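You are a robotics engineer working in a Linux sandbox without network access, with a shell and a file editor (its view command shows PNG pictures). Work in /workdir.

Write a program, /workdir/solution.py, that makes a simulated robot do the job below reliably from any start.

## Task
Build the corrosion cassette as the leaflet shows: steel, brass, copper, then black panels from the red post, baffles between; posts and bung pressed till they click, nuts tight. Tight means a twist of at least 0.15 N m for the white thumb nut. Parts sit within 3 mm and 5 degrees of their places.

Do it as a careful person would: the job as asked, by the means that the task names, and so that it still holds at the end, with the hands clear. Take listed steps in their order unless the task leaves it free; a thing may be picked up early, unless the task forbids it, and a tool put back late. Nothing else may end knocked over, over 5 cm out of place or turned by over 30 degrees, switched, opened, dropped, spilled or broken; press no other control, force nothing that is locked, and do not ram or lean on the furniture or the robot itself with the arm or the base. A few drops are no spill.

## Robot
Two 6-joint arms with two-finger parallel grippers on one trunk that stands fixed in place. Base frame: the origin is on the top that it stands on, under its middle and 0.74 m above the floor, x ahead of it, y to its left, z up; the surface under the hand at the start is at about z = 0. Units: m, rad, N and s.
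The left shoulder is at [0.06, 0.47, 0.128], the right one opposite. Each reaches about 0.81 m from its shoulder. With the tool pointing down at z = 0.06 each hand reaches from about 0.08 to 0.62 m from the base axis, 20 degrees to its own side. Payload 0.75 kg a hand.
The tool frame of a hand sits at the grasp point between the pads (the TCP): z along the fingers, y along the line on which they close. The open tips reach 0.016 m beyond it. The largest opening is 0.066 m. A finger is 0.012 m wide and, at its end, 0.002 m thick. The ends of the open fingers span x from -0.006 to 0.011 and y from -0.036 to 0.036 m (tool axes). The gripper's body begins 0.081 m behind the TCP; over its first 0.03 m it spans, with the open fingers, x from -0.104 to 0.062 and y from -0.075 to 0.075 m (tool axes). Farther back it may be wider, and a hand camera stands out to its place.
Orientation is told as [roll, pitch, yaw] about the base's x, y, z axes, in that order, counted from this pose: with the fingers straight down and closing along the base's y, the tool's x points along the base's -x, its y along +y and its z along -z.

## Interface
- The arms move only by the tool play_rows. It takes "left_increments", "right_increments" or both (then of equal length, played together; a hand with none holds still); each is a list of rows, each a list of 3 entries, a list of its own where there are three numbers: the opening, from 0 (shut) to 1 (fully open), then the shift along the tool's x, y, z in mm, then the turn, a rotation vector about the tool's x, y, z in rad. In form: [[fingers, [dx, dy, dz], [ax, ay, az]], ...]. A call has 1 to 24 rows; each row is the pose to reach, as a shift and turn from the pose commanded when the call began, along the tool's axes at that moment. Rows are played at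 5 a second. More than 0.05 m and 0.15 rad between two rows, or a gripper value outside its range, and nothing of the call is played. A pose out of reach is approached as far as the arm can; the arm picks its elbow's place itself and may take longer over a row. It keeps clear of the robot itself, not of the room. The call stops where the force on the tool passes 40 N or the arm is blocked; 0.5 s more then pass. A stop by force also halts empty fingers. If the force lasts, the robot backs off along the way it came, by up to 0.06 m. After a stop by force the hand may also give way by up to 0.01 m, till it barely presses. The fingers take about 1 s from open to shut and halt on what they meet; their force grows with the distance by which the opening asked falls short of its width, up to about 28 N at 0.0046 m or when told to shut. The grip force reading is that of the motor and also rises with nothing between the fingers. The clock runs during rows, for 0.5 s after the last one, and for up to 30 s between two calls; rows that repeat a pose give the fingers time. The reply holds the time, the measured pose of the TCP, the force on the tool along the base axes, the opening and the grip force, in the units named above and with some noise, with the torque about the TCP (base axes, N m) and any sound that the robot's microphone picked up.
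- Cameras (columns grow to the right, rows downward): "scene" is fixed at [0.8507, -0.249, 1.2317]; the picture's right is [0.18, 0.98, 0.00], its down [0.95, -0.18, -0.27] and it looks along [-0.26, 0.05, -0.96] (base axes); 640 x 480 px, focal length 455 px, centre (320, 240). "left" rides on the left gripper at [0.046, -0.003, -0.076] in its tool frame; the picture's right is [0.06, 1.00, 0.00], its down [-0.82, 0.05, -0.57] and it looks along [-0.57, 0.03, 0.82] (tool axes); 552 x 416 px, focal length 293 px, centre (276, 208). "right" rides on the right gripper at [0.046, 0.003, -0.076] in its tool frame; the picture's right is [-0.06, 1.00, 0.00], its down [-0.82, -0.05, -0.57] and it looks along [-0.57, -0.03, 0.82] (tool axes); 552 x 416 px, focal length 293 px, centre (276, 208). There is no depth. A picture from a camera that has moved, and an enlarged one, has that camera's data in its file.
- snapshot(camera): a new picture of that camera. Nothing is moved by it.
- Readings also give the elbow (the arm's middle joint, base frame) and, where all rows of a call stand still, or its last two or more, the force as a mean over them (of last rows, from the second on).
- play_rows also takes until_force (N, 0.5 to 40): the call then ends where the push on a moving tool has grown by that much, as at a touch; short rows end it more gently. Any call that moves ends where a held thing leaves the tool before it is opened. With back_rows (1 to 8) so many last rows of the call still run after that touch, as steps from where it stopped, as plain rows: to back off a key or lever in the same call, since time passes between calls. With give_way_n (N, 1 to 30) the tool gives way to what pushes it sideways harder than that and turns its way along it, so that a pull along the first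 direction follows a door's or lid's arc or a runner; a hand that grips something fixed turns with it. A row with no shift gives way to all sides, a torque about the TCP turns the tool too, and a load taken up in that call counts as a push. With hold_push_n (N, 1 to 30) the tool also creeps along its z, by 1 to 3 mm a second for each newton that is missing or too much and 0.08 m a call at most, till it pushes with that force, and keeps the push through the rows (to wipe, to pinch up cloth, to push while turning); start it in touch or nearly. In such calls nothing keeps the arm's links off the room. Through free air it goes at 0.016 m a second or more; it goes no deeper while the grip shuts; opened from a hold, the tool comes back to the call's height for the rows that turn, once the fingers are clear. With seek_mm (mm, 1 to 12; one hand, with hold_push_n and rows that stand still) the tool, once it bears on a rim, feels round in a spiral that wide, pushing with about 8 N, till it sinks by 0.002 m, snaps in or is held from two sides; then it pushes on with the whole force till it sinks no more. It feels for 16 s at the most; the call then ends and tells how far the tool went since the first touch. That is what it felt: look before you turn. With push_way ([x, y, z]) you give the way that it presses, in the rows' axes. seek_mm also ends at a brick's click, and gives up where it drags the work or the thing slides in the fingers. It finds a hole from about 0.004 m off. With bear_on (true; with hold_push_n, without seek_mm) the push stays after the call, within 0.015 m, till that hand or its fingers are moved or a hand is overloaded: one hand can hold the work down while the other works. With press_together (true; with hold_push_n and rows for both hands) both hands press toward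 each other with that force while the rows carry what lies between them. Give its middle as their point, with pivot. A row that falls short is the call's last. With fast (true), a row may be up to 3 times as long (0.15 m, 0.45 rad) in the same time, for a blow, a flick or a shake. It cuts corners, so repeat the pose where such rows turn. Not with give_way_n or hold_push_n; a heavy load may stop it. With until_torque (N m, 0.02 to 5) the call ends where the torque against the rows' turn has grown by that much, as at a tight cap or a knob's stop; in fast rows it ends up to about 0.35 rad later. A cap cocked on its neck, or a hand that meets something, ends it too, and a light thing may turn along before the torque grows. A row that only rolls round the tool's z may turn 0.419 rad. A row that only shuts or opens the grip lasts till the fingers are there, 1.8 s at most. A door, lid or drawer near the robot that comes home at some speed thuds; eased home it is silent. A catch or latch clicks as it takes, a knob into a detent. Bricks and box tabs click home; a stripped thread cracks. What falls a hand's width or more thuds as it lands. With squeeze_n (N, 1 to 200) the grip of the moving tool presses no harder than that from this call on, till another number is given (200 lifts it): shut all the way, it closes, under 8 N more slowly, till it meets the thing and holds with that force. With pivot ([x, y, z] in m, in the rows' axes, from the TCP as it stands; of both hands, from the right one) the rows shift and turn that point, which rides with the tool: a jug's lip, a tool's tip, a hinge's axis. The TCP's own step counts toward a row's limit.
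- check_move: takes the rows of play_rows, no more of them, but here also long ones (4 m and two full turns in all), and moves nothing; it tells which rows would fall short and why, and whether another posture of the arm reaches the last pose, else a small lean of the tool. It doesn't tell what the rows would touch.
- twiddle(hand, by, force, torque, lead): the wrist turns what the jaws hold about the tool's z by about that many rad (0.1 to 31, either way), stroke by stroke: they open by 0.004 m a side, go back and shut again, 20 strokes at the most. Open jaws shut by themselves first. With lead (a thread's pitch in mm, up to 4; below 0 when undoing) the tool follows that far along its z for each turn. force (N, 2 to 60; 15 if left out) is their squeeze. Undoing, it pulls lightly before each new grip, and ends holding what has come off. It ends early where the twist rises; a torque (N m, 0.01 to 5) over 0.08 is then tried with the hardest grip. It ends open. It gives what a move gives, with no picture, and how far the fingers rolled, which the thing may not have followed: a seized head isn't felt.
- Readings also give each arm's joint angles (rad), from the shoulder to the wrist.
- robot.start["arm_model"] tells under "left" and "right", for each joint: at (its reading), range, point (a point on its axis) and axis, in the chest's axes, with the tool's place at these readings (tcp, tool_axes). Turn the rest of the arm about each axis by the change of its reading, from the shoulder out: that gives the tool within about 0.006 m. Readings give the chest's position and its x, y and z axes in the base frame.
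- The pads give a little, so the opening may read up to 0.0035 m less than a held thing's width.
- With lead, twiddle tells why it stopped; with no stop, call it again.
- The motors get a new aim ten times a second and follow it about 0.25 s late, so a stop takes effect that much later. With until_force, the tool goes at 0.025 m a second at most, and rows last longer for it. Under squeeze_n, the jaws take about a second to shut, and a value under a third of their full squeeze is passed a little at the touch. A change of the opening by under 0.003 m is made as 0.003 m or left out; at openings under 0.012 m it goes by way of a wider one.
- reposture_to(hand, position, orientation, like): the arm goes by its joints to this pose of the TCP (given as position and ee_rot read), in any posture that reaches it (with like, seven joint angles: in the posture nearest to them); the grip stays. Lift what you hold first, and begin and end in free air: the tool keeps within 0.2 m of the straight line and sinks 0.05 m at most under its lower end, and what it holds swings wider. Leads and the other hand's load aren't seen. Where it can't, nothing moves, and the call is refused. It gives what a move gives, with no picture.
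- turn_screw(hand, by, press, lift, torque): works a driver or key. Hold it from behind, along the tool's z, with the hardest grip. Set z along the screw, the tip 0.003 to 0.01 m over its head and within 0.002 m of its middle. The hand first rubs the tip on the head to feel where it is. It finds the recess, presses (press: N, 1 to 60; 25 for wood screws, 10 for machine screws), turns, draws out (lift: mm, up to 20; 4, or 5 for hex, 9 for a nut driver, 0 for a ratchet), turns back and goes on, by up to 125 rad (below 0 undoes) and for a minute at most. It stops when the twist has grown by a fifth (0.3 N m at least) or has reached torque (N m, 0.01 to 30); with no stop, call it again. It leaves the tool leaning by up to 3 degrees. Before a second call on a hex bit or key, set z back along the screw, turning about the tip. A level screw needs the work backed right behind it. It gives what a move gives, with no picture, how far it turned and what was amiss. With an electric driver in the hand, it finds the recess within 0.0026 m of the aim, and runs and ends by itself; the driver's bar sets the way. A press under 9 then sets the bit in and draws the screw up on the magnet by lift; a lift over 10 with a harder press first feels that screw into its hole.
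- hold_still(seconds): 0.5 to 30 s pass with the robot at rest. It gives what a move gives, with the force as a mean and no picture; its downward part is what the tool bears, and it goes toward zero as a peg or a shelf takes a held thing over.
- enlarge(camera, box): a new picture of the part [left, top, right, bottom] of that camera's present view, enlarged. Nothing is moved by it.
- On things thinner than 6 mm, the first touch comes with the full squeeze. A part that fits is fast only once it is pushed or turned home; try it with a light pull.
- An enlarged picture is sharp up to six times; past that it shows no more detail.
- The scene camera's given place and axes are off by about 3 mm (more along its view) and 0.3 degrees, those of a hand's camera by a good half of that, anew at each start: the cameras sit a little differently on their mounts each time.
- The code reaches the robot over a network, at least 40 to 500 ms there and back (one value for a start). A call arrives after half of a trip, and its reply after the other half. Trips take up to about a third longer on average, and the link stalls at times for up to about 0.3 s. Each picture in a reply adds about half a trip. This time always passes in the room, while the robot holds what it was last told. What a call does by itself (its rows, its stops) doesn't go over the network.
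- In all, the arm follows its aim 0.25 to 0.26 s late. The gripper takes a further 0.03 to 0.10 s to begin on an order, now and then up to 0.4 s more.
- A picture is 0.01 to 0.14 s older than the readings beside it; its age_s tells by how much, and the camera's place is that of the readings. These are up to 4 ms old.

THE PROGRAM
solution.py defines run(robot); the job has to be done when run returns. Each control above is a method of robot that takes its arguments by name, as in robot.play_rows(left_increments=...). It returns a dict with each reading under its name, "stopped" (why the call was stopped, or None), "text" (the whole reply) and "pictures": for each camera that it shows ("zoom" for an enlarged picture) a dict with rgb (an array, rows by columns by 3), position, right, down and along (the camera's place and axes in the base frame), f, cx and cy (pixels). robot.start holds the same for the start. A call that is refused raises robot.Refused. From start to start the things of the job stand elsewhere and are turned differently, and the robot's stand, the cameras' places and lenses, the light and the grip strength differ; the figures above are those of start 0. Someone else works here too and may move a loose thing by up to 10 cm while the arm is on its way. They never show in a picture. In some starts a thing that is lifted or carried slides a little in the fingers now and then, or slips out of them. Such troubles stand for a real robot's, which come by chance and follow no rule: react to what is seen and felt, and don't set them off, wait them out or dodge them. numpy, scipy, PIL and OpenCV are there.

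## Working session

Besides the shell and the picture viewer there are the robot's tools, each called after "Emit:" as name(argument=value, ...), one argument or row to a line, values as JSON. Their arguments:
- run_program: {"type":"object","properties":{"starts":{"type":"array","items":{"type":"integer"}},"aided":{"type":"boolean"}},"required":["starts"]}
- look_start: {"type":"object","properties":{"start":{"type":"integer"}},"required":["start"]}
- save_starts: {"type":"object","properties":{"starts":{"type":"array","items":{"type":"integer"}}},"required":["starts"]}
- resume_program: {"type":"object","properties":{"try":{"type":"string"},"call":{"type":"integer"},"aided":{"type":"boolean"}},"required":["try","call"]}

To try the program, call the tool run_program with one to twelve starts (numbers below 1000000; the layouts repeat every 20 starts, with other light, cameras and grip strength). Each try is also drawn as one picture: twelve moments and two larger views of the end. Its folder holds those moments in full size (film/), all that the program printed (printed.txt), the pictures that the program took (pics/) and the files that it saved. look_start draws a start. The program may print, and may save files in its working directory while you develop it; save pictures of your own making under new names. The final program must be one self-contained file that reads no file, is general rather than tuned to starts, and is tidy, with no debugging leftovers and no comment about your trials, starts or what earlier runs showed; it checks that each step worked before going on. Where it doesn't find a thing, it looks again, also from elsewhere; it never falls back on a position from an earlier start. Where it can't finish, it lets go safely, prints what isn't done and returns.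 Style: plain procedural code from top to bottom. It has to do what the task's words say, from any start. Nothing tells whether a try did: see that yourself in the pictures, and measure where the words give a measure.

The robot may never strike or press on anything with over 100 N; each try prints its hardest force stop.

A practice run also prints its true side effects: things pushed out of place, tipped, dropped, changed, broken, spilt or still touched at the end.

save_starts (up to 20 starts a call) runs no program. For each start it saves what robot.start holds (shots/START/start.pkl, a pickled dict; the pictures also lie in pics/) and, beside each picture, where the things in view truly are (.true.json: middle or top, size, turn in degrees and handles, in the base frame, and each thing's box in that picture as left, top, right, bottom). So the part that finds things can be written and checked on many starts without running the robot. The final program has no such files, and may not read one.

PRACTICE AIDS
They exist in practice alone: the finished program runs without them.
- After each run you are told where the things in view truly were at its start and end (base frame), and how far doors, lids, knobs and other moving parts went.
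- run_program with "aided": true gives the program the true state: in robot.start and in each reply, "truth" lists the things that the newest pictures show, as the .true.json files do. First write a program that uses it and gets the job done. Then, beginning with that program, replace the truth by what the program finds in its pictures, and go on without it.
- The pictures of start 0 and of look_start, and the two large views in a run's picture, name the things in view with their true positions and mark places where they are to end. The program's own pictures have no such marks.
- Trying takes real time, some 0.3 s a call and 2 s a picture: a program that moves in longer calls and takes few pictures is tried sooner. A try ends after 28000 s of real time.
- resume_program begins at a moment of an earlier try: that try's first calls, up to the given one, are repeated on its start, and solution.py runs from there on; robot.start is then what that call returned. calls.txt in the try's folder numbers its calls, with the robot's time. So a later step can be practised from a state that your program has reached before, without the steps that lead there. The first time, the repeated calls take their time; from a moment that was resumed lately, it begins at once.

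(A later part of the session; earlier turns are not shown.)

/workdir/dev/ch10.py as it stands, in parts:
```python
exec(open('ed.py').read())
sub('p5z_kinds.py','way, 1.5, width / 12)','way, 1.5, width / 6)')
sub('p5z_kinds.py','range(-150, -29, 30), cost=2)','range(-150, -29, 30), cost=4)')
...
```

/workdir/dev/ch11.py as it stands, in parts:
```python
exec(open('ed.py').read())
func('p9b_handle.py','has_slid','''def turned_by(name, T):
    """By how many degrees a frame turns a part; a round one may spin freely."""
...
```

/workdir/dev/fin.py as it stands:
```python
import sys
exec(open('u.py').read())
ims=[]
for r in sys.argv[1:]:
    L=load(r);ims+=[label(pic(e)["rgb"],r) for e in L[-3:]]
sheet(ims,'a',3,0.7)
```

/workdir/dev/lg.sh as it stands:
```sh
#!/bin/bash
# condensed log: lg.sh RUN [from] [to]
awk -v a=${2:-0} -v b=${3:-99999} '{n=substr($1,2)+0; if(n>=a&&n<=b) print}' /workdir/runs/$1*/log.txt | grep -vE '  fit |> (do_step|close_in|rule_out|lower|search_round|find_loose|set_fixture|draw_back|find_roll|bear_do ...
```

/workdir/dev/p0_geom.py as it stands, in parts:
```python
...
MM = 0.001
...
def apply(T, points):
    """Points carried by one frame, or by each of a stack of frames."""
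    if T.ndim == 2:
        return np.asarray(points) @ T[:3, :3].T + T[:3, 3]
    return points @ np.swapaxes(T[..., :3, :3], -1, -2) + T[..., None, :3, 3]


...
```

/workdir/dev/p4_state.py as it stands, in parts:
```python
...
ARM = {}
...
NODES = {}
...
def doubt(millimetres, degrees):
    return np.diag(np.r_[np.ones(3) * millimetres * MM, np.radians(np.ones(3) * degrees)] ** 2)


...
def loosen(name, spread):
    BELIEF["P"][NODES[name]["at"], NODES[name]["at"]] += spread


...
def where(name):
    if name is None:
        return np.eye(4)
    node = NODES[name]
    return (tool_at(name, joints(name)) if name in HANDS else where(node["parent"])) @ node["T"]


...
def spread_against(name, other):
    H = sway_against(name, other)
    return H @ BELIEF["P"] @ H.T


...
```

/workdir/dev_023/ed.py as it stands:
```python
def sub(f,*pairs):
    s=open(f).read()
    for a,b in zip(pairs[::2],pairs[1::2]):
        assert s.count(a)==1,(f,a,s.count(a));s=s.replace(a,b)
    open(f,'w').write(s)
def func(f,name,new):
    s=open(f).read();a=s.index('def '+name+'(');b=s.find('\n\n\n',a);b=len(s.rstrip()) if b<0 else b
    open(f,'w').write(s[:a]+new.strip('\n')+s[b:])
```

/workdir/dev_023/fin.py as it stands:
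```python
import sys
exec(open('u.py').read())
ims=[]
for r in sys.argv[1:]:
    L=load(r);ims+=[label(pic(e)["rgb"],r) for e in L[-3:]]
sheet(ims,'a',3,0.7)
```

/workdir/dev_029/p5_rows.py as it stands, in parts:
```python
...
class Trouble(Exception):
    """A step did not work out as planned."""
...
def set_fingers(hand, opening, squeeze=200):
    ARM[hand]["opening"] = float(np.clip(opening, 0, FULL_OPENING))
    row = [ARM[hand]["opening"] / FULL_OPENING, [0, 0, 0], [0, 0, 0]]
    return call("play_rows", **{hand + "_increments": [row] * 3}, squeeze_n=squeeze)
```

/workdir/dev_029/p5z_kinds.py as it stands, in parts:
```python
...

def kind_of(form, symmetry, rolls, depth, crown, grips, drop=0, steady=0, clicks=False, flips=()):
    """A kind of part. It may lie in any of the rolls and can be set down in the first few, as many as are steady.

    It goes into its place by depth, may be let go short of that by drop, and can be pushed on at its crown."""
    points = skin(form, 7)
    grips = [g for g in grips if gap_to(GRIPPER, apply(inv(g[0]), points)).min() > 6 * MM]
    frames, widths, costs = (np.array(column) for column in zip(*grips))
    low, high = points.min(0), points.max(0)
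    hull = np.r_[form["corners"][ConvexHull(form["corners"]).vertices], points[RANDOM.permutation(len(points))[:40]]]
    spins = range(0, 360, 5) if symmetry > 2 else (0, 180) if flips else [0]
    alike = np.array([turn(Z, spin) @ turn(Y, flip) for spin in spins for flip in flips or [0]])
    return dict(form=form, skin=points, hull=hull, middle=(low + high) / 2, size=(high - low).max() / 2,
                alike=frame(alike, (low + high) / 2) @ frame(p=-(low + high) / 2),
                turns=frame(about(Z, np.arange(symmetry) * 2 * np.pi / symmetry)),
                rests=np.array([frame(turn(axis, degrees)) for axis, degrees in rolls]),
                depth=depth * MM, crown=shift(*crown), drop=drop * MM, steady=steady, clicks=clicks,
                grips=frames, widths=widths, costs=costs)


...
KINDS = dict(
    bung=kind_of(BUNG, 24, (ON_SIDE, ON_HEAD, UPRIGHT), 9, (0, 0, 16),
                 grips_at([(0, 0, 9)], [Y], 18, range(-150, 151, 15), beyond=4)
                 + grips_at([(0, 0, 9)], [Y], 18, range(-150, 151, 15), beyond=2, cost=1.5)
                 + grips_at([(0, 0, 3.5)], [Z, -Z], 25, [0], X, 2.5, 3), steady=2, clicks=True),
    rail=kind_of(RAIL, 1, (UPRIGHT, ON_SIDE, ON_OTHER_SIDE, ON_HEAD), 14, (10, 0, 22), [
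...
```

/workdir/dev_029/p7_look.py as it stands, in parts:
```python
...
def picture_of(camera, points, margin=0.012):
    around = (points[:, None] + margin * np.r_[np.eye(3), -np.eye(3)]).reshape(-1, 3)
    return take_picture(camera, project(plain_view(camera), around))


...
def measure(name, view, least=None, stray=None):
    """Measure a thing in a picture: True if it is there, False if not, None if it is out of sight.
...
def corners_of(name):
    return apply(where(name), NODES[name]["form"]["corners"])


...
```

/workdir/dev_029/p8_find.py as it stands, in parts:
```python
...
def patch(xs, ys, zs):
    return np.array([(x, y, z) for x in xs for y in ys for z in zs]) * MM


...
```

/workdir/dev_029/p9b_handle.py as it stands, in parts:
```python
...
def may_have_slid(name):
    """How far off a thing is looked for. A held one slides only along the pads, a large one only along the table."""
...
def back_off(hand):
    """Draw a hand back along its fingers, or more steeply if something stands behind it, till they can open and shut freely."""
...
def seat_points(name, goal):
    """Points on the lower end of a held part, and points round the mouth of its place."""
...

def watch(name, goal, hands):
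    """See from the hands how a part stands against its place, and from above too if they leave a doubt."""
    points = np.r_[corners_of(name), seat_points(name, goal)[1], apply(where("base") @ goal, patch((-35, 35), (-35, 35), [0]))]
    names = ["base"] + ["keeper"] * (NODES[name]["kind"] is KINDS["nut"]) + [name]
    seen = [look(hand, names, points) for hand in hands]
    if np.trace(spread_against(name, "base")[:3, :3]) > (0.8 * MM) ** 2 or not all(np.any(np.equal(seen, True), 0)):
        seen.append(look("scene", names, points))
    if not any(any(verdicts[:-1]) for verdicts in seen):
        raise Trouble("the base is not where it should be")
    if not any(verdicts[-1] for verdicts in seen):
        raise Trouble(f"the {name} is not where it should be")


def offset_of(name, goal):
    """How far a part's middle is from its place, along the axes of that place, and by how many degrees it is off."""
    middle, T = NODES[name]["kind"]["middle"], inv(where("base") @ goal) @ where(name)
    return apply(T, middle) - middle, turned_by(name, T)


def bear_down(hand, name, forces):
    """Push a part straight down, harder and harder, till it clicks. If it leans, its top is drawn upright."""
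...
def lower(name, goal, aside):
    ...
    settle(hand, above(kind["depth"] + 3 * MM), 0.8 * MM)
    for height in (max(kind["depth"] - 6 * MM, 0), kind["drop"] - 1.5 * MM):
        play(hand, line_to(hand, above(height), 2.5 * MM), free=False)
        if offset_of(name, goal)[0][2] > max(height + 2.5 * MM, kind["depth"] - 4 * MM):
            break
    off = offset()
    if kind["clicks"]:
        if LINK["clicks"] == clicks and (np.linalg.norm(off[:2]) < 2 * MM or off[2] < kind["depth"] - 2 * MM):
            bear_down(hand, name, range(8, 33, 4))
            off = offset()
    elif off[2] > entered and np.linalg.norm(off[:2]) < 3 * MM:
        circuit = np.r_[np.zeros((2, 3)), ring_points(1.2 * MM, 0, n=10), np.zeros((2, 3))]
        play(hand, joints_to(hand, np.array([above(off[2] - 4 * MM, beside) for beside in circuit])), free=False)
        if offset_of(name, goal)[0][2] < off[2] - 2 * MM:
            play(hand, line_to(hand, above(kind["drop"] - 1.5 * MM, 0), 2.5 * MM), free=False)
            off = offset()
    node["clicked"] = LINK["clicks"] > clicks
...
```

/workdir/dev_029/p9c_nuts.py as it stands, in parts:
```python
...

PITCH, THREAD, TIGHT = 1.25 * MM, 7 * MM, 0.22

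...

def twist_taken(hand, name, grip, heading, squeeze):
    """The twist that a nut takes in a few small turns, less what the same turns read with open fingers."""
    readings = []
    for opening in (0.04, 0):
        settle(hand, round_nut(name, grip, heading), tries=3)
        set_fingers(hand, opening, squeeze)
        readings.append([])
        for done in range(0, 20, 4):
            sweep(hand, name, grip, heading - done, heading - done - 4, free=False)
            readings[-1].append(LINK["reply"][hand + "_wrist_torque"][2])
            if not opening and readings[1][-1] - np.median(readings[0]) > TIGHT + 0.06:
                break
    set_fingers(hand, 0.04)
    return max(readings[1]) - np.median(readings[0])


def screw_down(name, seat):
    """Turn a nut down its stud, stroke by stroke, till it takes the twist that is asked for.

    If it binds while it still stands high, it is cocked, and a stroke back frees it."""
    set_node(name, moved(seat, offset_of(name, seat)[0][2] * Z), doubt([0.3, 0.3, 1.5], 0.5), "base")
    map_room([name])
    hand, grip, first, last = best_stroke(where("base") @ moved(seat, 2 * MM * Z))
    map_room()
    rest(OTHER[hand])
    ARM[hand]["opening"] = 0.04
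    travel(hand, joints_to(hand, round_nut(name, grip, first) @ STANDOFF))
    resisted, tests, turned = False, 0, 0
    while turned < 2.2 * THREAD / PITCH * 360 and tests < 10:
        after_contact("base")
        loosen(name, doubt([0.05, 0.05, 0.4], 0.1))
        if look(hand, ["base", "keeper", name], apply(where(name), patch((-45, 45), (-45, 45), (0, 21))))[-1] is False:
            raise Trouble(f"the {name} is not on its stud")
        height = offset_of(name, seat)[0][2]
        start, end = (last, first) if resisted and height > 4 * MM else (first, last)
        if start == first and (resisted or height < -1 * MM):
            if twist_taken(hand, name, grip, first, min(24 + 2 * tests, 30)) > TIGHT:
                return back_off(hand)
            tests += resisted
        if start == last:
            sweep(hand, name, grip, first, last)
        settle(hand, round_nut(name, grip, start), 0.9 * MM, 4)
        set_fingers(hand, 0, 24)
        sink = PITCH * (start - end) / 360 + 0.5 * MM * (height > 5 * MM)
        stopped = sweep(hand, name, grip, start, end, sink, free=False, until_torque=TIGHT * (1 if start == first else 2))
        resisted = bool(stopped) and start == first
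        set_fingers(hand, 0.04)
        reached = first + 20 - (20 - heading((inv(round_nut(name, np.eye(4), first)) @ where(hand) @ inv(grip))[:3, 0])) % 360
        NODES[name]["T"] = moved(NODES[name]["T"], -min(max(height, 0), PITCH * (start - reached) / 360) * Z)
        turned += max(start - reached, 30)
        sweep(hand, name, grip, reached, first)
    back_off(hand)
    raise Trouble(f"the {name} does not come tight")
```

```bash
cd /workdir/dev; python3 - <<'E'
exec(open('ed.py').read())
sub('p5z_kinds.py','drop=0, steady=0, clicks=False, flips=()):','drop=0, steady=0, pushes=(), flips=()):',
 'It goes into its place by depth, may be let go short of that by drop, and can be pushed on at its crown."""',
 'It goes into its place by depth, may be let go short of that by drop, and can be pushed on at its crown.\n    A push fit is pressed with each force of pushes in turn till it clicks."""',
 'steady=steady, clicks=clicks,','steady=steady, pushes=pushes, clicks=bool(pushes),',
 'steady=2, clicks=True),','steady=2, pushes=(8, 12, 22, 26, 30)),',
 '        clicks=True),','        pushes=range(8, 33, 4)),')
sub('p9b_handle.py','bear_down(hand, name, range(8, 33, 4))','bear_down(hand, name, kind["pushes"])')
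func('p9b_handle.py','look','''
def look(camera, names, points, confirmed=()):
    """Take a picture of some points and measure some things in it; tells of each whether it is there.

    What another camera has just confirmed is looked for farther off only if it does not fit at all."""
    view = picture_of(camera, points)
    return [name in confirmed and measure(name, view) or measure(name, view, stray=may_have_slid(name)) for name in names]
''')
func('p9b_handle.py','watch','''
def watch(name, goal, hands):
    """See from the hands how a part stands against its place, and from above too if they leave a doubt."""
    points = np.r_[corners_of(name), seat_points(name, goal)[1], apply(where("base") @ goal, patch((-35, 35), (-35, 35), [0]))]
    names, confirmed = ["base"] + ["keeper"] * (NODES[name]["kind"] is KINDS["nut"]) + [name], set()
    for camera in (*hands, "scene"):
        unsure = len(confirmed) < len(names) or np.trace(spread_against(name, "base")[:3, :3]) > (0.8 * MM) ** 2
        if unsure or camera in hands:
            confirmed |= {thing for thing, there in zip(names, look(camera, names, points, confirmed)) if there}
    if not confirmed - {name}:
        raise Trouble("the base is not where it should be")
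    if name not in confirmed:
        raise Trouble(f"the {name} is not where it should be")
''')
sub('p9c_nuts.py','PITCH, THREAD, TIGHT = 1.25 * MM, 7 * MM, 0.22','PITCH, THREAD, NUT_GAPE = 1.25 * MM, 7 * MM, 0.04\nBINDS, TIGHT = 0.16, 0.22',
'''def twist_taken(''','''def release_nut(hand, name):
    """Open the fingers round a nut. If it has squeezed out of them, the hand is no longer where it should be."""
    lost = ARM[hand]["width"] < 20 * MM
    set_fingers(hand, NUT_GAPE)
    if lost:
        back_off(hand)
        loosen("base", may_have_slid("base") / 4)
        raise Trouble(f"the {name} has slipped out of the {hand} hand")


def twist_taken(''',
'for opening in (0.04, 0):','for opening in (NUT_GAPE, 0):',
'''            if not opening and readings[1][-1] - np.median(readings[0]) > TIGHT + 0.06:
                break
    set_fingers(hand, 0.04)''','''            if not opening and readings[1][-1] - np.median(readings[0]) > TIGHT + 0.06:
                break
    release_nut(hand, name)''',
'ARM[hand]["opening"] = 0.04','ARM[hand]["opening"] = NUT_GAPE',
'until_torque=TIGHT * (1 if start == first else 2))','until_torque=BINDS if start == first else 2 * TIGHT)',
'''start == first
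        set_fingers(hand, 0.04)''','''start == first
        release_nut(hand, name)''')
E
sed -n 1,100p p9c_nuts.py | tail -62; grep -n "def loosen" -A6 p4_state.py; grep -n "def upright_doubt" -A6 p*.py
```

```text
    """Open the fingers round a nut. If it has squeezed out of them, the hand is no longer where it should be."""
    lost = ARM[hand]["width"] < 20 * MM
    set_fingers(hand, NUT_GAPE)
    if lost:
        back_off(hand)
        loosen("base", may_have_slid("base") / 4)
        raise Trouble(f"the {name} has slipped out of the {hand} hand")


def twist_taken(hand, name, grip, heading, squeeze):
    """The twist that a nut takes in a few small turns, less what the same turns read with open fingers."""
    readings = []
    for opening in (NUT_GAPE, 0):
        settle(hand, round_nut(name, grip, heading), tries=3)
        set_fingers(hand, opening, squeeze)
        readings.append([])
        for done in range(0, 20, 4):
            sweep(hand, name, grip, heading - done, heading - done - 4, free=False)
            readings[-1].append(LINK["reply"][hand + "_wrist_torque"][2])
            if not opening and readings[1][-1] - np.median(readings[0]) > TIGHT + 0.06:
                break
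    release_nut(hand, name)
    return max(readings[1]) - np.median(readings[0])


def screw_down(name, seat):
    """Turn a nut down its stud, stroke by stroke, till it takes the twist that is asked for.

    If it binds while it still stands high, it is cocked, and a stroke back frees it."""
    set_node(name, moved(seat, offset_of(name, seat)[0][2] * Z), doubt([0.3, 0.3, 1.5], 0.5), "base")
    map_room([name])
    hand, grip, first, last = best_stroke(where("base") @ moved(seat, 2 * MM * Z))
    map_room()
    rest(OTHER[hand])
    ARM[hand]["opening"] = NUT_GAPE
    travel(hand, joints_to(hand, round_nut(name, grip, first) @ STANDOFF))
    resisted, tests, turned = False, 0, 0
    while turned < 2.2 * THREAD / PITCH * 360 and tests < 10:
        after_contact("base")
        loosen(name, doubt([0.05, 0.05, 0.4], 0.1))
        if look(hand, ["base", "keeper", name], apply(where(name), patch((-45, 45), (-45, 45), (0, 21))))[-1] is False:
            raise Trouble(f"the {name} is not on its stud")
        height = offset_of(name, seat)[0][2]
        start, end = (last, first) if resisted and height > 4 * MM else (first, last)
        if start == first and (resisted or height < -1 * MM):
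            if twist_taken(hand, name, grip, first, min(24 + 2 * tests, 30)) > TIGHT:
                return back_off(hand)
            tests += resisted
        if start == last:
            sweep(hand, name, grip, first, last)
        settle(hand, round_nut(name, grip, start), 0.9 * MM, 4)
        set_fingers(hand, 0, 24)
        sink = PITCH * (start - end) / 360 + 0.5 * MM * (height > 5 * MM)
        stopped = sweep(hand, name, grip, start, end, sink, free=False, until_torque=BINDS if start == first else 2 * TIGHT)
        resisted = bool(stopped) and start == first
        release_nut(hand, name)
        reached = first + 20 - (20 - heading((inv(round_nut(name, np.eye(4), first)) @ where(hand) @ inv(grip))[:3, 0])) % 360
        NODES[name]["T"] = moved(NODES[name]["T"], -min(max(height, 0), PITCH * (start - reached) / 360) * Z)
        turned += max(start - reached, 30)
        sweep(hand, name, grip, reached, first)
    back_off(hand)
    raise Trouble(f"the {name} does not come tight")
105:def loosen(name, spread):
106-    BELIEF["P"][NODES[name]["at"], NODES[name]["at"]] += spread
107-
108-
109-def joints(hand):
110-    """The joint angles as they truly are."""
111-    return ARM[hand]["q"] + NODES[hand + " joints"]["offsets"]
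p4_state.py:84:def upright_doubt(T, millimetres, degrees):
p4_state.py-85-    """A doubt that is given along the room's axes, as a step in the axes of T."""
p4_state.py-86-    back = np.kron(np.eye(2), T[:3, :3].T)
p4_state.py-87-    return back @ doubt(np.array(millimetres), np.array(degrees)) @ back.T
p4_state.py-88-
p4_state.py-89-
p4_state.py-90-FLEX = doubt(1.0, 0.3)
```

```bash
cd /workdir/dev; python3 - <<'E'
exec(open('ed.py').read())
sub('p9c_nuts.py','''        back_off(hand)
        loosen("base", may_have_slid("base") / 4)
''','','resisted, tests, turned = False, 0, 0','resisted, tests, turned = offset_of(name, seat)[0][2] < 2.5 * MM, 0, 0')
E
grep -n "def set_node" -A12 p4_state.py; python3 lint.py; python3 go.py None; mkdir -p ../dev_030; cp p[0-9]*.py ../dev_030/
```

```text
93:def set_node(name, T, spread, parent=None, **more):
94-    """Begin anew with a frame of which nothing else is known."""
95-    if name not in NODES:
96-        size = len(BELIEF["P"])
97-        BELIEF["P"] = np.pad(BELIEF["P"], (0, 6))
98-        NODES[name] = dict(at=slice(size, size + 6))
99-    node, P = NODES[name], BELIEF["P"]
100-    node.update(T=T, parent=parent, **more)
101-    P[node["at"]], P[:, node["at"]] = 0, 0
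102-    P[node["at"], node["at"]] = spread
103-
104-
105-def loosen(name, spread):
unused ['run']
2476 lines
```

Emit:
run_program(
  starts=[170,172,174,176],
)

```text
start 170: the program ran to its end; ended at 2629 s after 1301 calls; force stops 0; side effects: none; picture: runs/030_start170/film.png
truly, at the start (base frame, m): cassette base middle [0.448, -0.058, 0.016], turned 94.0 degrees; slotted rail middle [0.595, 0.014, 0.011], turned -70.0 degrees; slotted rail middle [0.473, 0.222, 0.017], turned -178.0 degrees; steel panel middle [0.5, -0.329, 0.036], turned 90.0 degrees; steel panel middle [0.575, -0.371, 0.036], turned 90.0 degrees; white baffle middle [0.425, -0.413, 0.036], turned 90.0 degrees; brass panel middle [0.575, -0.287, 0.036], turned 90.0 degrees; brass panel middle [0.425, -0.371, 0.036], turned 90.0 degrees; white baffle middle [0.5, -0.413, 0.036], turned 90.0 degrees; copper panel middle [0.575, -0.413, 0.036], turned 90.0 degrees; copper panel middle [0.5, -0.287, 0.036], turned 90.0 degrees; white baffle middle [0.425, -0.329, 0.036], turned 90.0 degrees; anodised panel middle [0.575, -0.329, 0.036], turned 90.0 degrees; anodised panel middle [0.5, -0.371, 0.036], turned 90.0 degrees; keeper bar middle [0.472, 0.268, 0.02], turned -178.0 degrees; purple lot tag middle [0.348, -0.32, 0.027], turned 90.0 degrees
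truly, at the end (base frame, m): cassette base middle [0.441, -0.054, 0.016], turned 96.0 degrees; slotted rail middle [0.465, -0.052, 0.029], turned -84.0 degrees; slotted rail middle [0.417, -0.056, 0.029], turned 96.0 degrees; steel panel middle [0.452, -0.153, 0.056], turned 96.0 degrees; steel panel middle [0.45, -0.133, 0.056], turned -84.0 degrees; white baffle middle [0.441, -0.054, 0.056], turned -84.0 degrees; brass panel middle [0.444, -0.074, 0.056], turned 96.0 degrees; brass panel middle [0.445, -0.094, 0.056], turned -84.0 degrees; white baffle middle [0.436, 0.006, 0.056], turned 96.0 degrees; copper panel middle [0.438, -0.014, 0.056], turned 96.0 degrees; copper panel middle [0.44, -0.034, 0.056], turned 96.0 degrees; white baffle middle [0.448, -0.114, 0.056], turned 96.0 degrees; anodised panel middle [0.434, 0.026, 0.056], turned 96.0 degrees; anodised panel middle [0.432, 0.045, 0.056], turned 96.0 degrees; keeper bar middle [0.441, -0.054, 0.093], turned 96.0 degrees; purple lot tag middle [0.487, 0.022, 0.039], turned 96.0 degrees
226 trouble: the panel 9 has slipped out of the right hand
1222 trouble: the nut 1 has slipped out of the left hand
The cassette is built.

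start 172: the program ran to its end; ended at 2708 s after 1207 calls; force stops 0; side effects: none; picture: runs/030_start172/film.png
truly, at the start (base frame, m): cassette base middle [0.515, 0.011, 0.016], turned 109.0 degrees; slotted rail middle [0.515, 0.232, 0.017], turned 180.0 degrees; slotted rail middle [0.515, 0.274, 0.017], turned 180.0 degrees; steel panel middle [0.543, -0.288, 0.036], turned 92.0 degrees; steel panel middle [0.62, -0.328, 0.036], turned 92.0 degrees; white baffle middle [0.471, -0.375, 0.036], turned 92.0 degrees; brass panel middle [0.617, -0.244, 0.036], turned 92.0 degrees; brass panel middle [0.47, -0.333, 0.036], turned 92.0 degrees; white baffle middle [0.546, -0.372, 0.036], turned 92.0 degrees; copper panel middle [0.621, -0.37, 0.036], turned 92.0 degrees; copper panel middle [0.542, -0.246, 0.036], turned 92.0 degrees; white baffle middle [0.468, -0.291, 0.036], turned 92.0 degrees; anodised panel middle [0.618, -0.286, 0.036], turned 92.0 degrees; anodised panel middle [0.545, -0.33, 0.036], turned 92.0 degrees; keeper bar middle [0.516, 0.32, 0.02], turned 180.0 degrees; purple lot tag middle [0.391, -0.285, 0.027], turned 92.0 degrees
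truly, at the end (base frame, m): cassette base middle [0.512, 0.01, 0.016], turned 108.0 degrees; slotted rail middle [0.489, 0.003, 0.029], turned 108.0 degrees; slotted rail middle [0.535, 0.018, 0.029], turned -72.0 degrees; steel panel middle [0.543, -0.085, 0.056], turned 108.0 degrees; white baffle middle [0.493, 0.067, 0.056], turned 108.0 degrees; brass panel middle [0.518, -0.009, 0.056], turned 108.0 degrees; brass panel middle [0.525, -0.028, 0.056], turned 108.0 degrees; white baffle middle [0.513, 0.01, 0.056], turned 108.0 degrees; copper panel middle [0.5, 0.048, 0.056], turned -72.0 degrees; copper panel middle [0.505, 0.029, 0.056], turned 108.0 degrees; anodised panel middle [0.481, 0.105, 0.056], turned -72.0 degrees; anodised panel middle [0.487, 0.086, 0.056], turned -72.0 degrees; keeper bar middle [0.512, 0.009, 0.093], turned 108.0 degrees; purple lot tag middle [0.54, 0.093, 0.039], turned 108.0 degrees; red post middle [0.558, -0.131, 0.059], turned 18.0 degrees; white thumb nut middle [0.558, -0.131, 0.11], turned -9.0 degrees
The cassette is built.

start 174: the program ran to its end; ended at 2308 s after 1092 calls; force stops 0; side effects: none; picture: runs/030_start174/film.png
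truly, at the start (base frame, m): cassette base middle [0.461, 0.006, 0.016], turned 110.0 degrees; slotted rail middle [0.468, 0.23, 0.017], turned -179.0 degrees; slotted rail middle [0.468, 0.272, 0.017], turned -179.0 degrees; steel panel middle [0.5, -0.279, 0.036], turned 90.0 degrees; steel panel middle [0.575, -0.321, 0.036], turned 90.0 degrees; white baffle middle [0.425, -0.363, 0.036], turned 90.0 degrees; brass panel middle [0.575, -0.237, 0.036], turned 90.0 degrees; brass panel middle [0.425, -0.321, 0.036], turned 90.0 degrees; white baffle middle [0.5, -0.363, 0.036], turned 90.0 degrees; copper panel middle [0.575, -0.363, 0.036], turned 90.0 degrees; copper panel middle [0.5, -0.237, 0.036], turned 90.0 degrees; white baffle middle [0.425, -0.279, 0.036], turned 90.0 degrees; anodised panel middle [0.575, -0.279, 0.036], turned 90.0 degrees; anodised panel middle [0.5, -0.321, 0.036], turned 90.0 degrees; keeper bar middle [0.468, 0.318, 0.02], turned -179.0 degrees; purple lot tag middle [0.348, -0.27, 0.027], turned 90.0 degrees
truly, at the end (base frame, m): cassette base middle [0.459, 0.006, 0.016], turned 110.0 degrees; slotted rail middle [0.437, -0.003, 0.029], turned 110.0 degrees; slotted rail middle [0.482, 0.014, 0.029], turned -70.0 degrees; steel panel middle [0.495, -0.088, 0.056], turned 111.0 degrees; steel panel middle [0.488, -0.069, 0.056], turned 111.0 degrees; white baffle middle [0.46, 0.006, 0.056], turned -70.0 degrees; brass panel middle [0.467, -0.013, 0.056], turned 110.0 degrees; brass panel middle [0.473, -0.032, 0.056], turned 110.0 degrees; white baffle middle [0.439, 0.062, 0.056], turned 110.0 degrees; copper panel middle [0.446, 0.044, 0.056], turned 110.0 degrees; copper panel middle [0.452, 0.024, 0.056], turned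 110.0 degrees; white baffle middle [0.482, -0.05, 0.056], turned 110.0 degrees; anodised panel middle [0.426, 0.1, 0.056], turned 110.0 degrees; anodised panel middle [0.432, 0.081, 0.056], turned 110.0 degrees; keeper bar middle [0.46, 0.005, 0.093], turned -70.0 degrees; purple lot tag middle [0.485, 0.089, 0.039], turned 110.0 degrees
139 trouble: the rail 1 has slipped out of the left hand
The cassette is built.

start 176: the program ran to its end; ended at 2576 s after 1144 calls; force stops 0; side effects: none; picture: runs/030_start176/film.png
truly, at the start (base frame, m): cassette base middle [0.447, -0.091, 0.016], turned 80.0 degrees; slotted rail middle [0.465, 0.132, 0.017], turned 180.0 degrees; slotted rail middle [0.465, 0.174, 0.017], turned 180.0 degrees; steel panel middle [0.496, -0.379, 0.036], turned 89.0 degrees; steel panel middle [0.57, -0.421, 0.036], turned 89.0 degrees; white baffle middle [0.42, -0.462, 0.036], turned 89.0 degrees; brass panel middle [0.571, -0.337, 0.036], turned 89.0 degrees; brass panel middle [0.42, -0.42, 0.036], turned 89.0 degrees; white baffle middle [0.495, -0.463, 0.036], turned 89.0 degrees; copper panel middle [0.57, -0.463, 0.036], turned 89.0 degrees; copper panel middle [0.496, -0.337, 0.036], turned 89.0 degrees; white baffle middle [0.421, -0.378, 0.036], turned 89.0 degrees; anodised panel middle [0.571, -0.379, 0.036], turned 89.0 degrees; anodised panel middle [0.495, -0.421, 0.036], turned 89.0 degrees; keeper bar middle [0.466, 0.22, 0.02], turned 180.0 degrees; purple lot tag middle [0.344, -0.368, 0.027], turned 89.0 degrees
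truly, at the end (base frame, m): cassette base middle [0.445, -0.09, 0.016], turned 81.0 degrees; slotted rail middle [0.421, -0.086, 0.029], turned 81.0 degrees; slotted rail middle [0.469, -0.094, 0.029], turned -99.0 degrees; steel panel middle [0.43, -0.189, 0.056], turned 81.0 degrees; steel panel middle [0.433, -0.169, 0.056], turned 81.0 degrees; white baffle middle [0.436, -0.149, 0.056], turned -99.0 degrees; brass panel middle [0.442, -0.109, 0.056], turned 81.0 degrees; brass panel middle [0.439, -0.129, 0.056], turned 81.0 degrees; white baffle middle [0.456, -0.031, 0.056], turned 81.0 degrees; copper panel middle [0.452, -0.05, 0.056], turned 81.0 degrees; copper panel middle [0.449, -0.07, 0.056], turned 81.0 degrees; white baffle middle [0.445, -0.09, 0.056], turned -99.0 degrees; anodised panel middle [0.459, -0.011, 0.056], turned -99.0 degrees; anodised panel middle [0.462, 0.008, 0.056], turned -99.0 degrees; keeper bar middle [0.445, -0.09, 0.093], turned 81.0 degrees; purple lot tag middle [0.508, -0.03, 0.039], turned 81.0 degrees
70 trouble: the bung is not where it was
The cassette is built.
```

```bash
cd /workdir/dev; cat > chk.sh <<'E'
#!/bin/bash
# summary of dev runs: chk.sh 030
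for d in ../runs/$1_start*; do echo == $(basename $d); grep "STEP\|TROUBLE\|STOP\|SOUND\|< lower False\|> push_home\|< close_in False\|< twist_taken\|\] stroke\|< parts_amiss\|< find_fallen" $d/log.txt | sed 's/stopped in//; s/; the commanded.*//' | cut -c1-110 | awk '/STEP/{s=$0;next}{if(s){print substr(s,1,28);s=""};print "    "$0}'; done
E
chmod +x chk.sh; ./chk.sh 030; rm -f ../pics/a.png; python3 fin.py 030_start170 030_start172 030_start174 030_start176
```

```text
== 030_start170
[47] STEP 0 orange bung t 12
    [93] SOUND ['heard: snap']
    [100] > push_home bung range(12, 25, 4)
[177] STEP 3 steel panel t 3
    [180] < close_in False tilt 0 bend 1.25 w 39.0 [8.5, 1.4, 33.0]
[212] STEP 4 steel panel t 4
    [226] STOP  row 24 (right hand): the held thing left the tool
    [226] SOUND ['heard: thud']
    [226] TROUBLE the panel 9 has slipped out of the right hand
    [246] < find_fallen True True [498.0, -244.0, 17.0] [-0.88, -0.47, -0.09] [-0.01, 0.2, -0.98]
[619] STEP 14 red post t 121
    [659] SOUND ['heard: snap']
[667] STEP 15 green post t 1
    [716] SOUND ['heard: snap']
[723] STEP 16 grey keeper t 
    [755] > push_home keeper 
[773] STEP 17 white nut t 15
    [823] > push_home nut 2 
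    [835] > push_home nut 2 
    [879] stroke right 0 720 540
    [979] STOP  row 6 (right hand): the torque grew by the amount asked
    [995] < twist_taken 0.31
[996] STEP 18 white nut t 20
    [1025] < lower False [1.2, 0.1, 13.7] 0.6 tilt 47 bend 1.23
    [1036] < lower False [0.3, 0.7, 12.7] 0.6 tilt 47 bend 1.24
    [1051] stroke left 30 640 520
    [1221] STOP  row 15 (left hand): the held thing left the tool
    [1222] TROUBLE the nut 1 has slipped out of the left hand
[1235] STEP 18 white nut t 2
    [1235] stroke left 30 650 510
    [1256] < twist_taken 0.25
[1257] STEP 19 purple tag t 
    [1298] < parts_amiss  []
== 030_start172
[47] STEP 0 orange bung t 12
    [94] SOUND ['heard: snap']
[226] STEP 4 steel panel t 5
    [230] < close_in False tilt 30 bend 1.64 w 38.9 [5.3, -0.1, 30.6]
[265] STEP 5 white panel t 5
    [268] < close_in False tilt 30 bend 1.90 w 39.1 [8.0, -0.8, 28.7]
[365] STEP 8 white panel t 7
    [369] < close_in False tilt 60 bend 2.45 w 39.1 [1.4, 0.3, 34.3]
[477] STEP 11 white panel t 
    [511] < lower False [-1.0, -1.5, 19.4] 0.5 tilt 66 bend 1.03
    [521] < lower False [-0.0, -2.2, 21.2] 0.7 tilt 67 bend 1.02
    [531] < lower False [-0.1, -0.5, 16.4] 0.4 tilt 66 bend 1.03
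[639] STEP 14 red post t 136
    [683] SOUND ['heard: snap']
[691] STEP 15 green post t 1
    [717] SOUND ['heard: snap']
[761] STEP 17 white nut t 16
    [809] stroke right 30 690 600
    [971] STOP  row 4 (right hand): the torque grew by the amount asked
    [990] < twist_taken 0.3
[991] STEP 18 white nut t 21
    [1025] stroke left 15 650 500
    [1143] STOP  row 3 (left hand): the torque grew by the amount asked
    [1157] < twist_taken 0.33
[1158] STEP 19 purple tag t 
    [1204] < parts_amiss  []
== 030_start174
[52] STEP 0 orange bung t 13
    [104] SOUND ['heard: snap']
    [111] > push_home bung range(12, 25, 4)
[126] STEP 1 blue rail t 274
    [139] STOP  row 5 (left hand): the held thing left the tool
    [139] TROUBLE the rail 1 has slipped out of the left hand
    [169] < find_fallen True True [468.0, 266.0, 6.0] [-0.0, 0.03, 1.0] [1.0, 0.06, 0.0]
[585] STEP 14 red post t 115
    [629] SOUND ['heard: snap']
[636] STEP 15 green post t 1
    [665] SOUND ['heard: snap']
[710] STEP 17 white nut t 14
    [749] stroke right 30 700 590
    [869] STOP  row 14 (right hand): the torque grew by the amount asked
    [886] < twist_taken 0.29
[887] STEP 18 white nut t 18
    [915] stroke left 0 720 540
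    [1020] STOP  row 7 (left hand): the torque grew by the amount asked
    [1037] < twist_taken 0.36
[1038] STEP 19 purple tag t 
    [1089] < parts_amiss  []
== 030_start176
[46] STEP 0 orange bung t 12
    [70] TROUBLE the bung is not where it was
    [91] < find_fallen True True [363.0, -18.0, 9.0] [-0.77, -0.63, -0.01] [0.63, -0.77, -0.04]
[91] STEP 0 orange bung t 24
    [141] SOUND ['heard: snap']
[587] STEP 14 red post t 128
    [636] SOUND ['heard: snap']
[643] STEP 15 green post t 1
    [672] SOUND ['heard: snap']
[726] STEP 17 white nut t 15
    [778] stroke right 0 720 540
    [871] STOP  row 3 (right hand): the torque grew by the amount asked
    [885] < twist_taken 0.33
[886] STEP 18 white nut t 19
    [922] stroke left 30 650 540
    [1084] STOP  row 13 (left hand): the torque grew by the amount asked
    [1100] < twist_taken 0.32
[1101] STEP 19 purple tag t 
    [1141] < parts_amiss  []
```

View /workdir/pics/a.png

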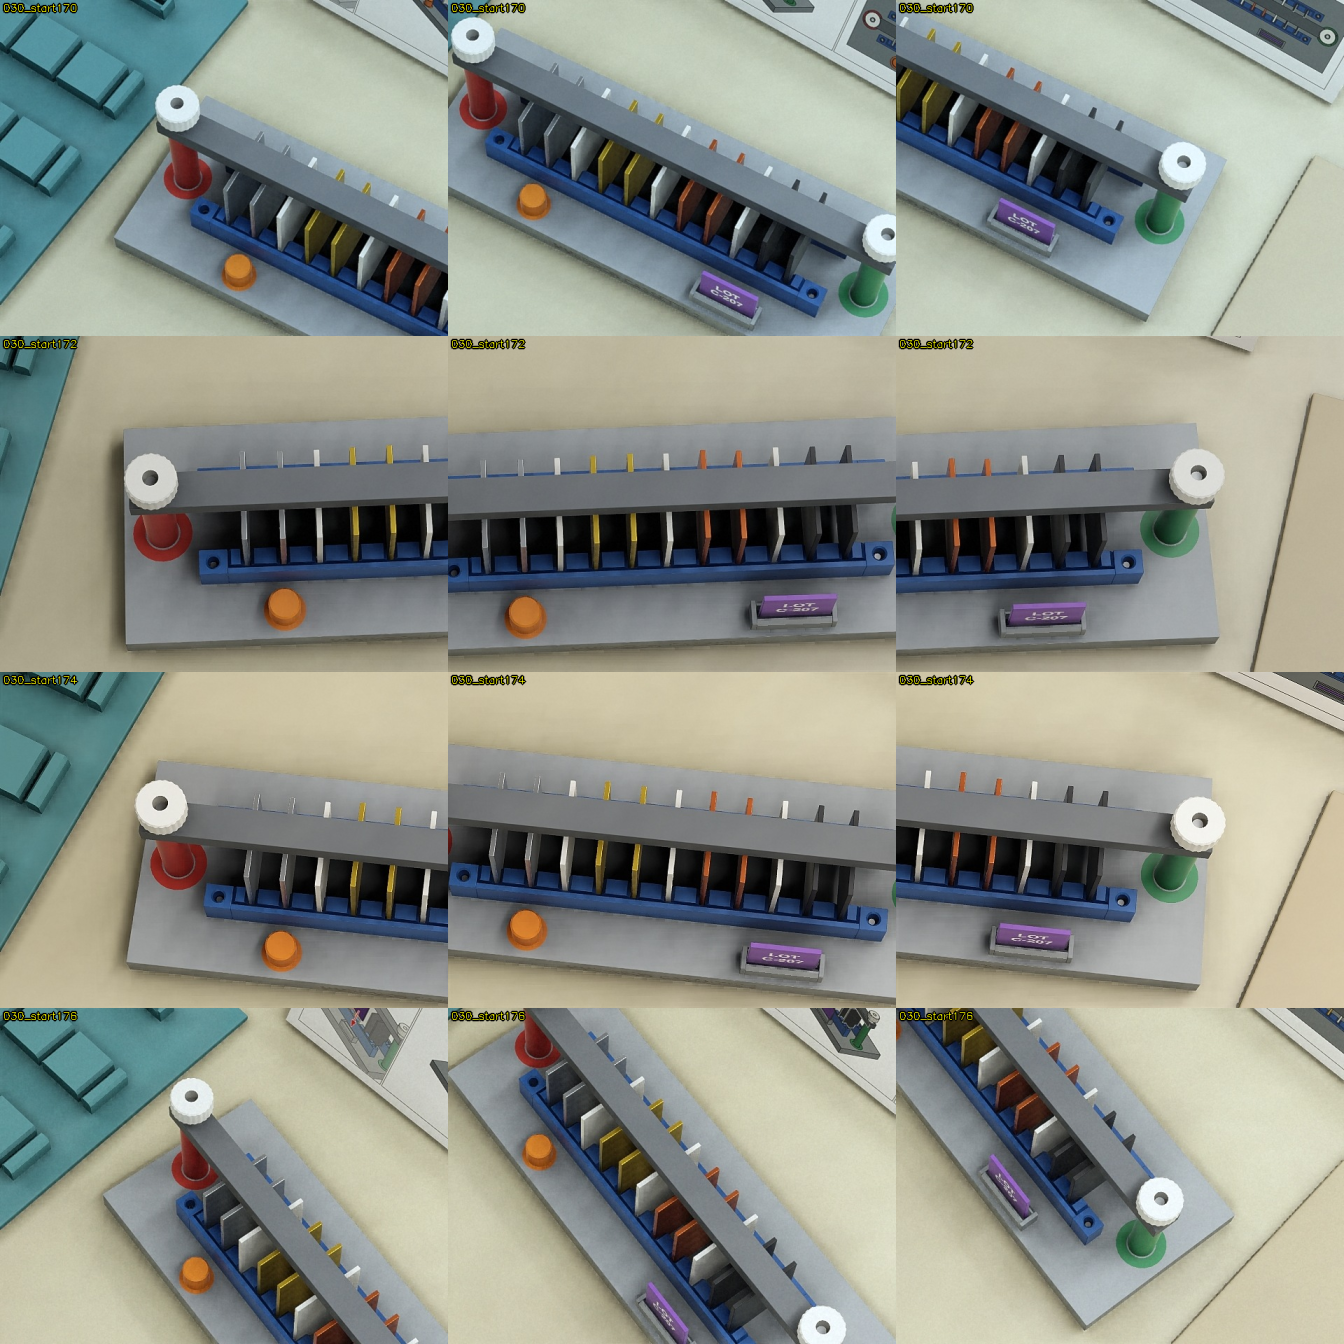

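```bash
cd /workdir/dev; W=150 ./lg.sh 030_start170 85 115; echo; W=150 ./lg.sh 030_start170 215 300;echo; W=150 ./lg.sh 030_start170 745 880; echo; W=150 ./lg.sh 030_start174 98 200; echo;  W=150 ./lg.sh 030_start176 46 100
```

```text
[93] SOUND ['heard: snap']
[94] < bear_down None 1
[96] < lower True [-0.2, 0.6, 0.6] 3.2 tilt 44 bend 1.56
[100] < insert None [-0.4, 0.5, 0.4] 3.5
[100] > push_home bung range(12, 25, 4)
[112] < bear_down None 1

[221] < close_in True tilt 1 bend 0.96 w 2.1 [0.2, -0.6, 1.7]
[223] > insert panel 9 
[226] STOP stopped in row 24 (right hand): the held thing left the tool; the commanded pose is now the measured one
[226] SOUND ['heard: thud']
[226] TROUBLE the panel 9 has slipped out of the right hand
[226] > take_stock_again
[239] > find_again panel 9 
[246] < search_round  [473, -261, 9] 0.73 [498, -244, 17] [-0.88, -0.47, -0.09] [-0.01, 0.2, -0.98] []
[246] < find_fallen True True [498, -244, 17] [-0.88, -0.47, -0.09] [-0.01, 0.2, -0.98]
[246] < find_again None True
[246] STEP 4 steel panel t 514.2 real 715
[246] > take right panel 9  0.06 
[256] < close_in True tilt 11 bend 1.42 w 59.1 [-0.5, 0.2, 0.6]
[258] > hand_over panel 9 
[268] < close_in True tilt 60 bend 1.30 w 2.1 [0.3, 0.5, -0.1]
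[271] > hand_over panel 9 
[276]   STRAY from 0.69
[279] < close_in True tilt 48 bend 0.90 w 2.1 [-0.4, 1, -0.1]
[282] > insert panel 9 

[751] < lower True [0.3, 0.7, 21.9] 1.2 tilt 46 bend 0.80
[755] < insert None [-0.6, 0.6, 4] 2.8
[755] > push_home keeper 
[768] < bear_down None 3
[773] < push_home None [-0.5, 0.1, 0.6] 0.4
[773] STEP 17 white nut t 1502.8 real 2013
[773] > take left nut 2  0.03 
[779] < close_in True tilt 1 bend 1.40 w 26.4 [-0.1, -0.4, -1]
[781] > set_down nut 2 
[790] > take right nut 2  0.03 
[801] < close_in True tilt 16 bend 0.89 w 26.7 [-0.1, 0.6, 0.9]
[803] > insert nut 2 
[819] < lower True [0.4, 0.4, 2] 1.3 tilt 15 bend 1.27
[823] < insert None [1, 1.3, 3.2] 1.2
[823] > push_home nut 2 
[831] < bear_down None 3
[835] < push_home None [1.2, 0.4, 3.7] 0.9
[835] > push_home nut 2 
[843] < bear_down None 3
[847] < push_home None [1.4, 0.2, 4] 0.7
[847] > take right nut 2  0.03 
[855] < close_in True tilt 0 bend 1.12 w 26.1 [-0.1, 0.3, -0.2]
[857] > insert nut 2 
[875] < lower True [-0.1, -0.4, 2.3] 1.5 tilt 1 bend 1.15
[879] < insert None [-0.2, -0.9, 2.8] 1.4
[879] > screw_down nut 2 
[879] stroke right 0 720 540

[104] SOUND ['heard: snap']
[105] < bear_down None 1
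[107] < lower True [-0.2, 1.1, 0.9] 3.1 tilt 43 bend 1.10
[111] < insert None [-0.2, 0.6, 0.5] 4.5
[111] > push_home bung range(12, 25, 4)
[121] < bear_down None 1
[126] < push_home None [-0, -0.1, 0.2] 0.4
[126] STEP 1 blue rail t 274.6 real 350
[126] > take left rail 1  0.01 
[134] < close_in True tilt 30 bend 0.98 w 13.4 [0.4, 0.4, -0.3]
[136] > insert rail 1 
[139] STOP stopped in row 5 (left hand): the held thing left the tool; the commanded pose is now the measured one
[139] TROUBLE the rail 1 has slipped out of the left hand
[139] > take_stock_again
[155] > find_again rail 1 
[162] < search_round  [520, 254, 103] 0.62 [468, 266, 7] [-0.01, 0, 1] [1, 0.06, 0.01] []
[169] < search_round  [459, 265, 19] 0.7 [468, 266, 6] [-0, 0.03, 1] [1, 0.06, 0] []
[169] < find_fallen True True [468, 266, 6] [-0, 0.03, 1] [1, 0.06, 0]
[169] < find_again None True
[169] STEP 1 blue rail t 393.6 real 523
[169] > take left rail 1  0.01 
[172]   STRAY from 0.75
[176] < close_in True tilt 15 bend 1.06 w 13.4 [-0.3, 0.6, -0.2]
[178] > insert rail 1 
[199] < lower True [0.1, -0.9, -0.3] 0.2 tilt 15 bend 0.69

[46] STEP 0 orange bung t 125.9 real 137
[46] > take left bung  0.02 
[52] < close_in True tilt 0 bend 1.93 w 16.5 [-0.6, 0.2, -0.9]
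[54] > set_down bung 
[64] > take right bung  0.02 
[70] TROUBLE the bung is not where it was
[70] > take_stock_again
[84] > find_again bung 
[91] < search_round  [363, -20, 13] 1.07 [363, -18, 9] [-0.77, -0.63, -0.01] [0.63, -0.77, -0.04] []
[91] < find_fallen True True [363, -18, 9] [-0.77, -0.63, -0.01] [0.63, -0.77, -0.04]
[91] < find_again None True
[91] STEP 0 orange bung t 248.3 real 307
[91] > take right bung  0.02 
[100] < close_in True tilt 15 bend 1.25 w 16.5 [0.7, 0.7, 0.1]
```

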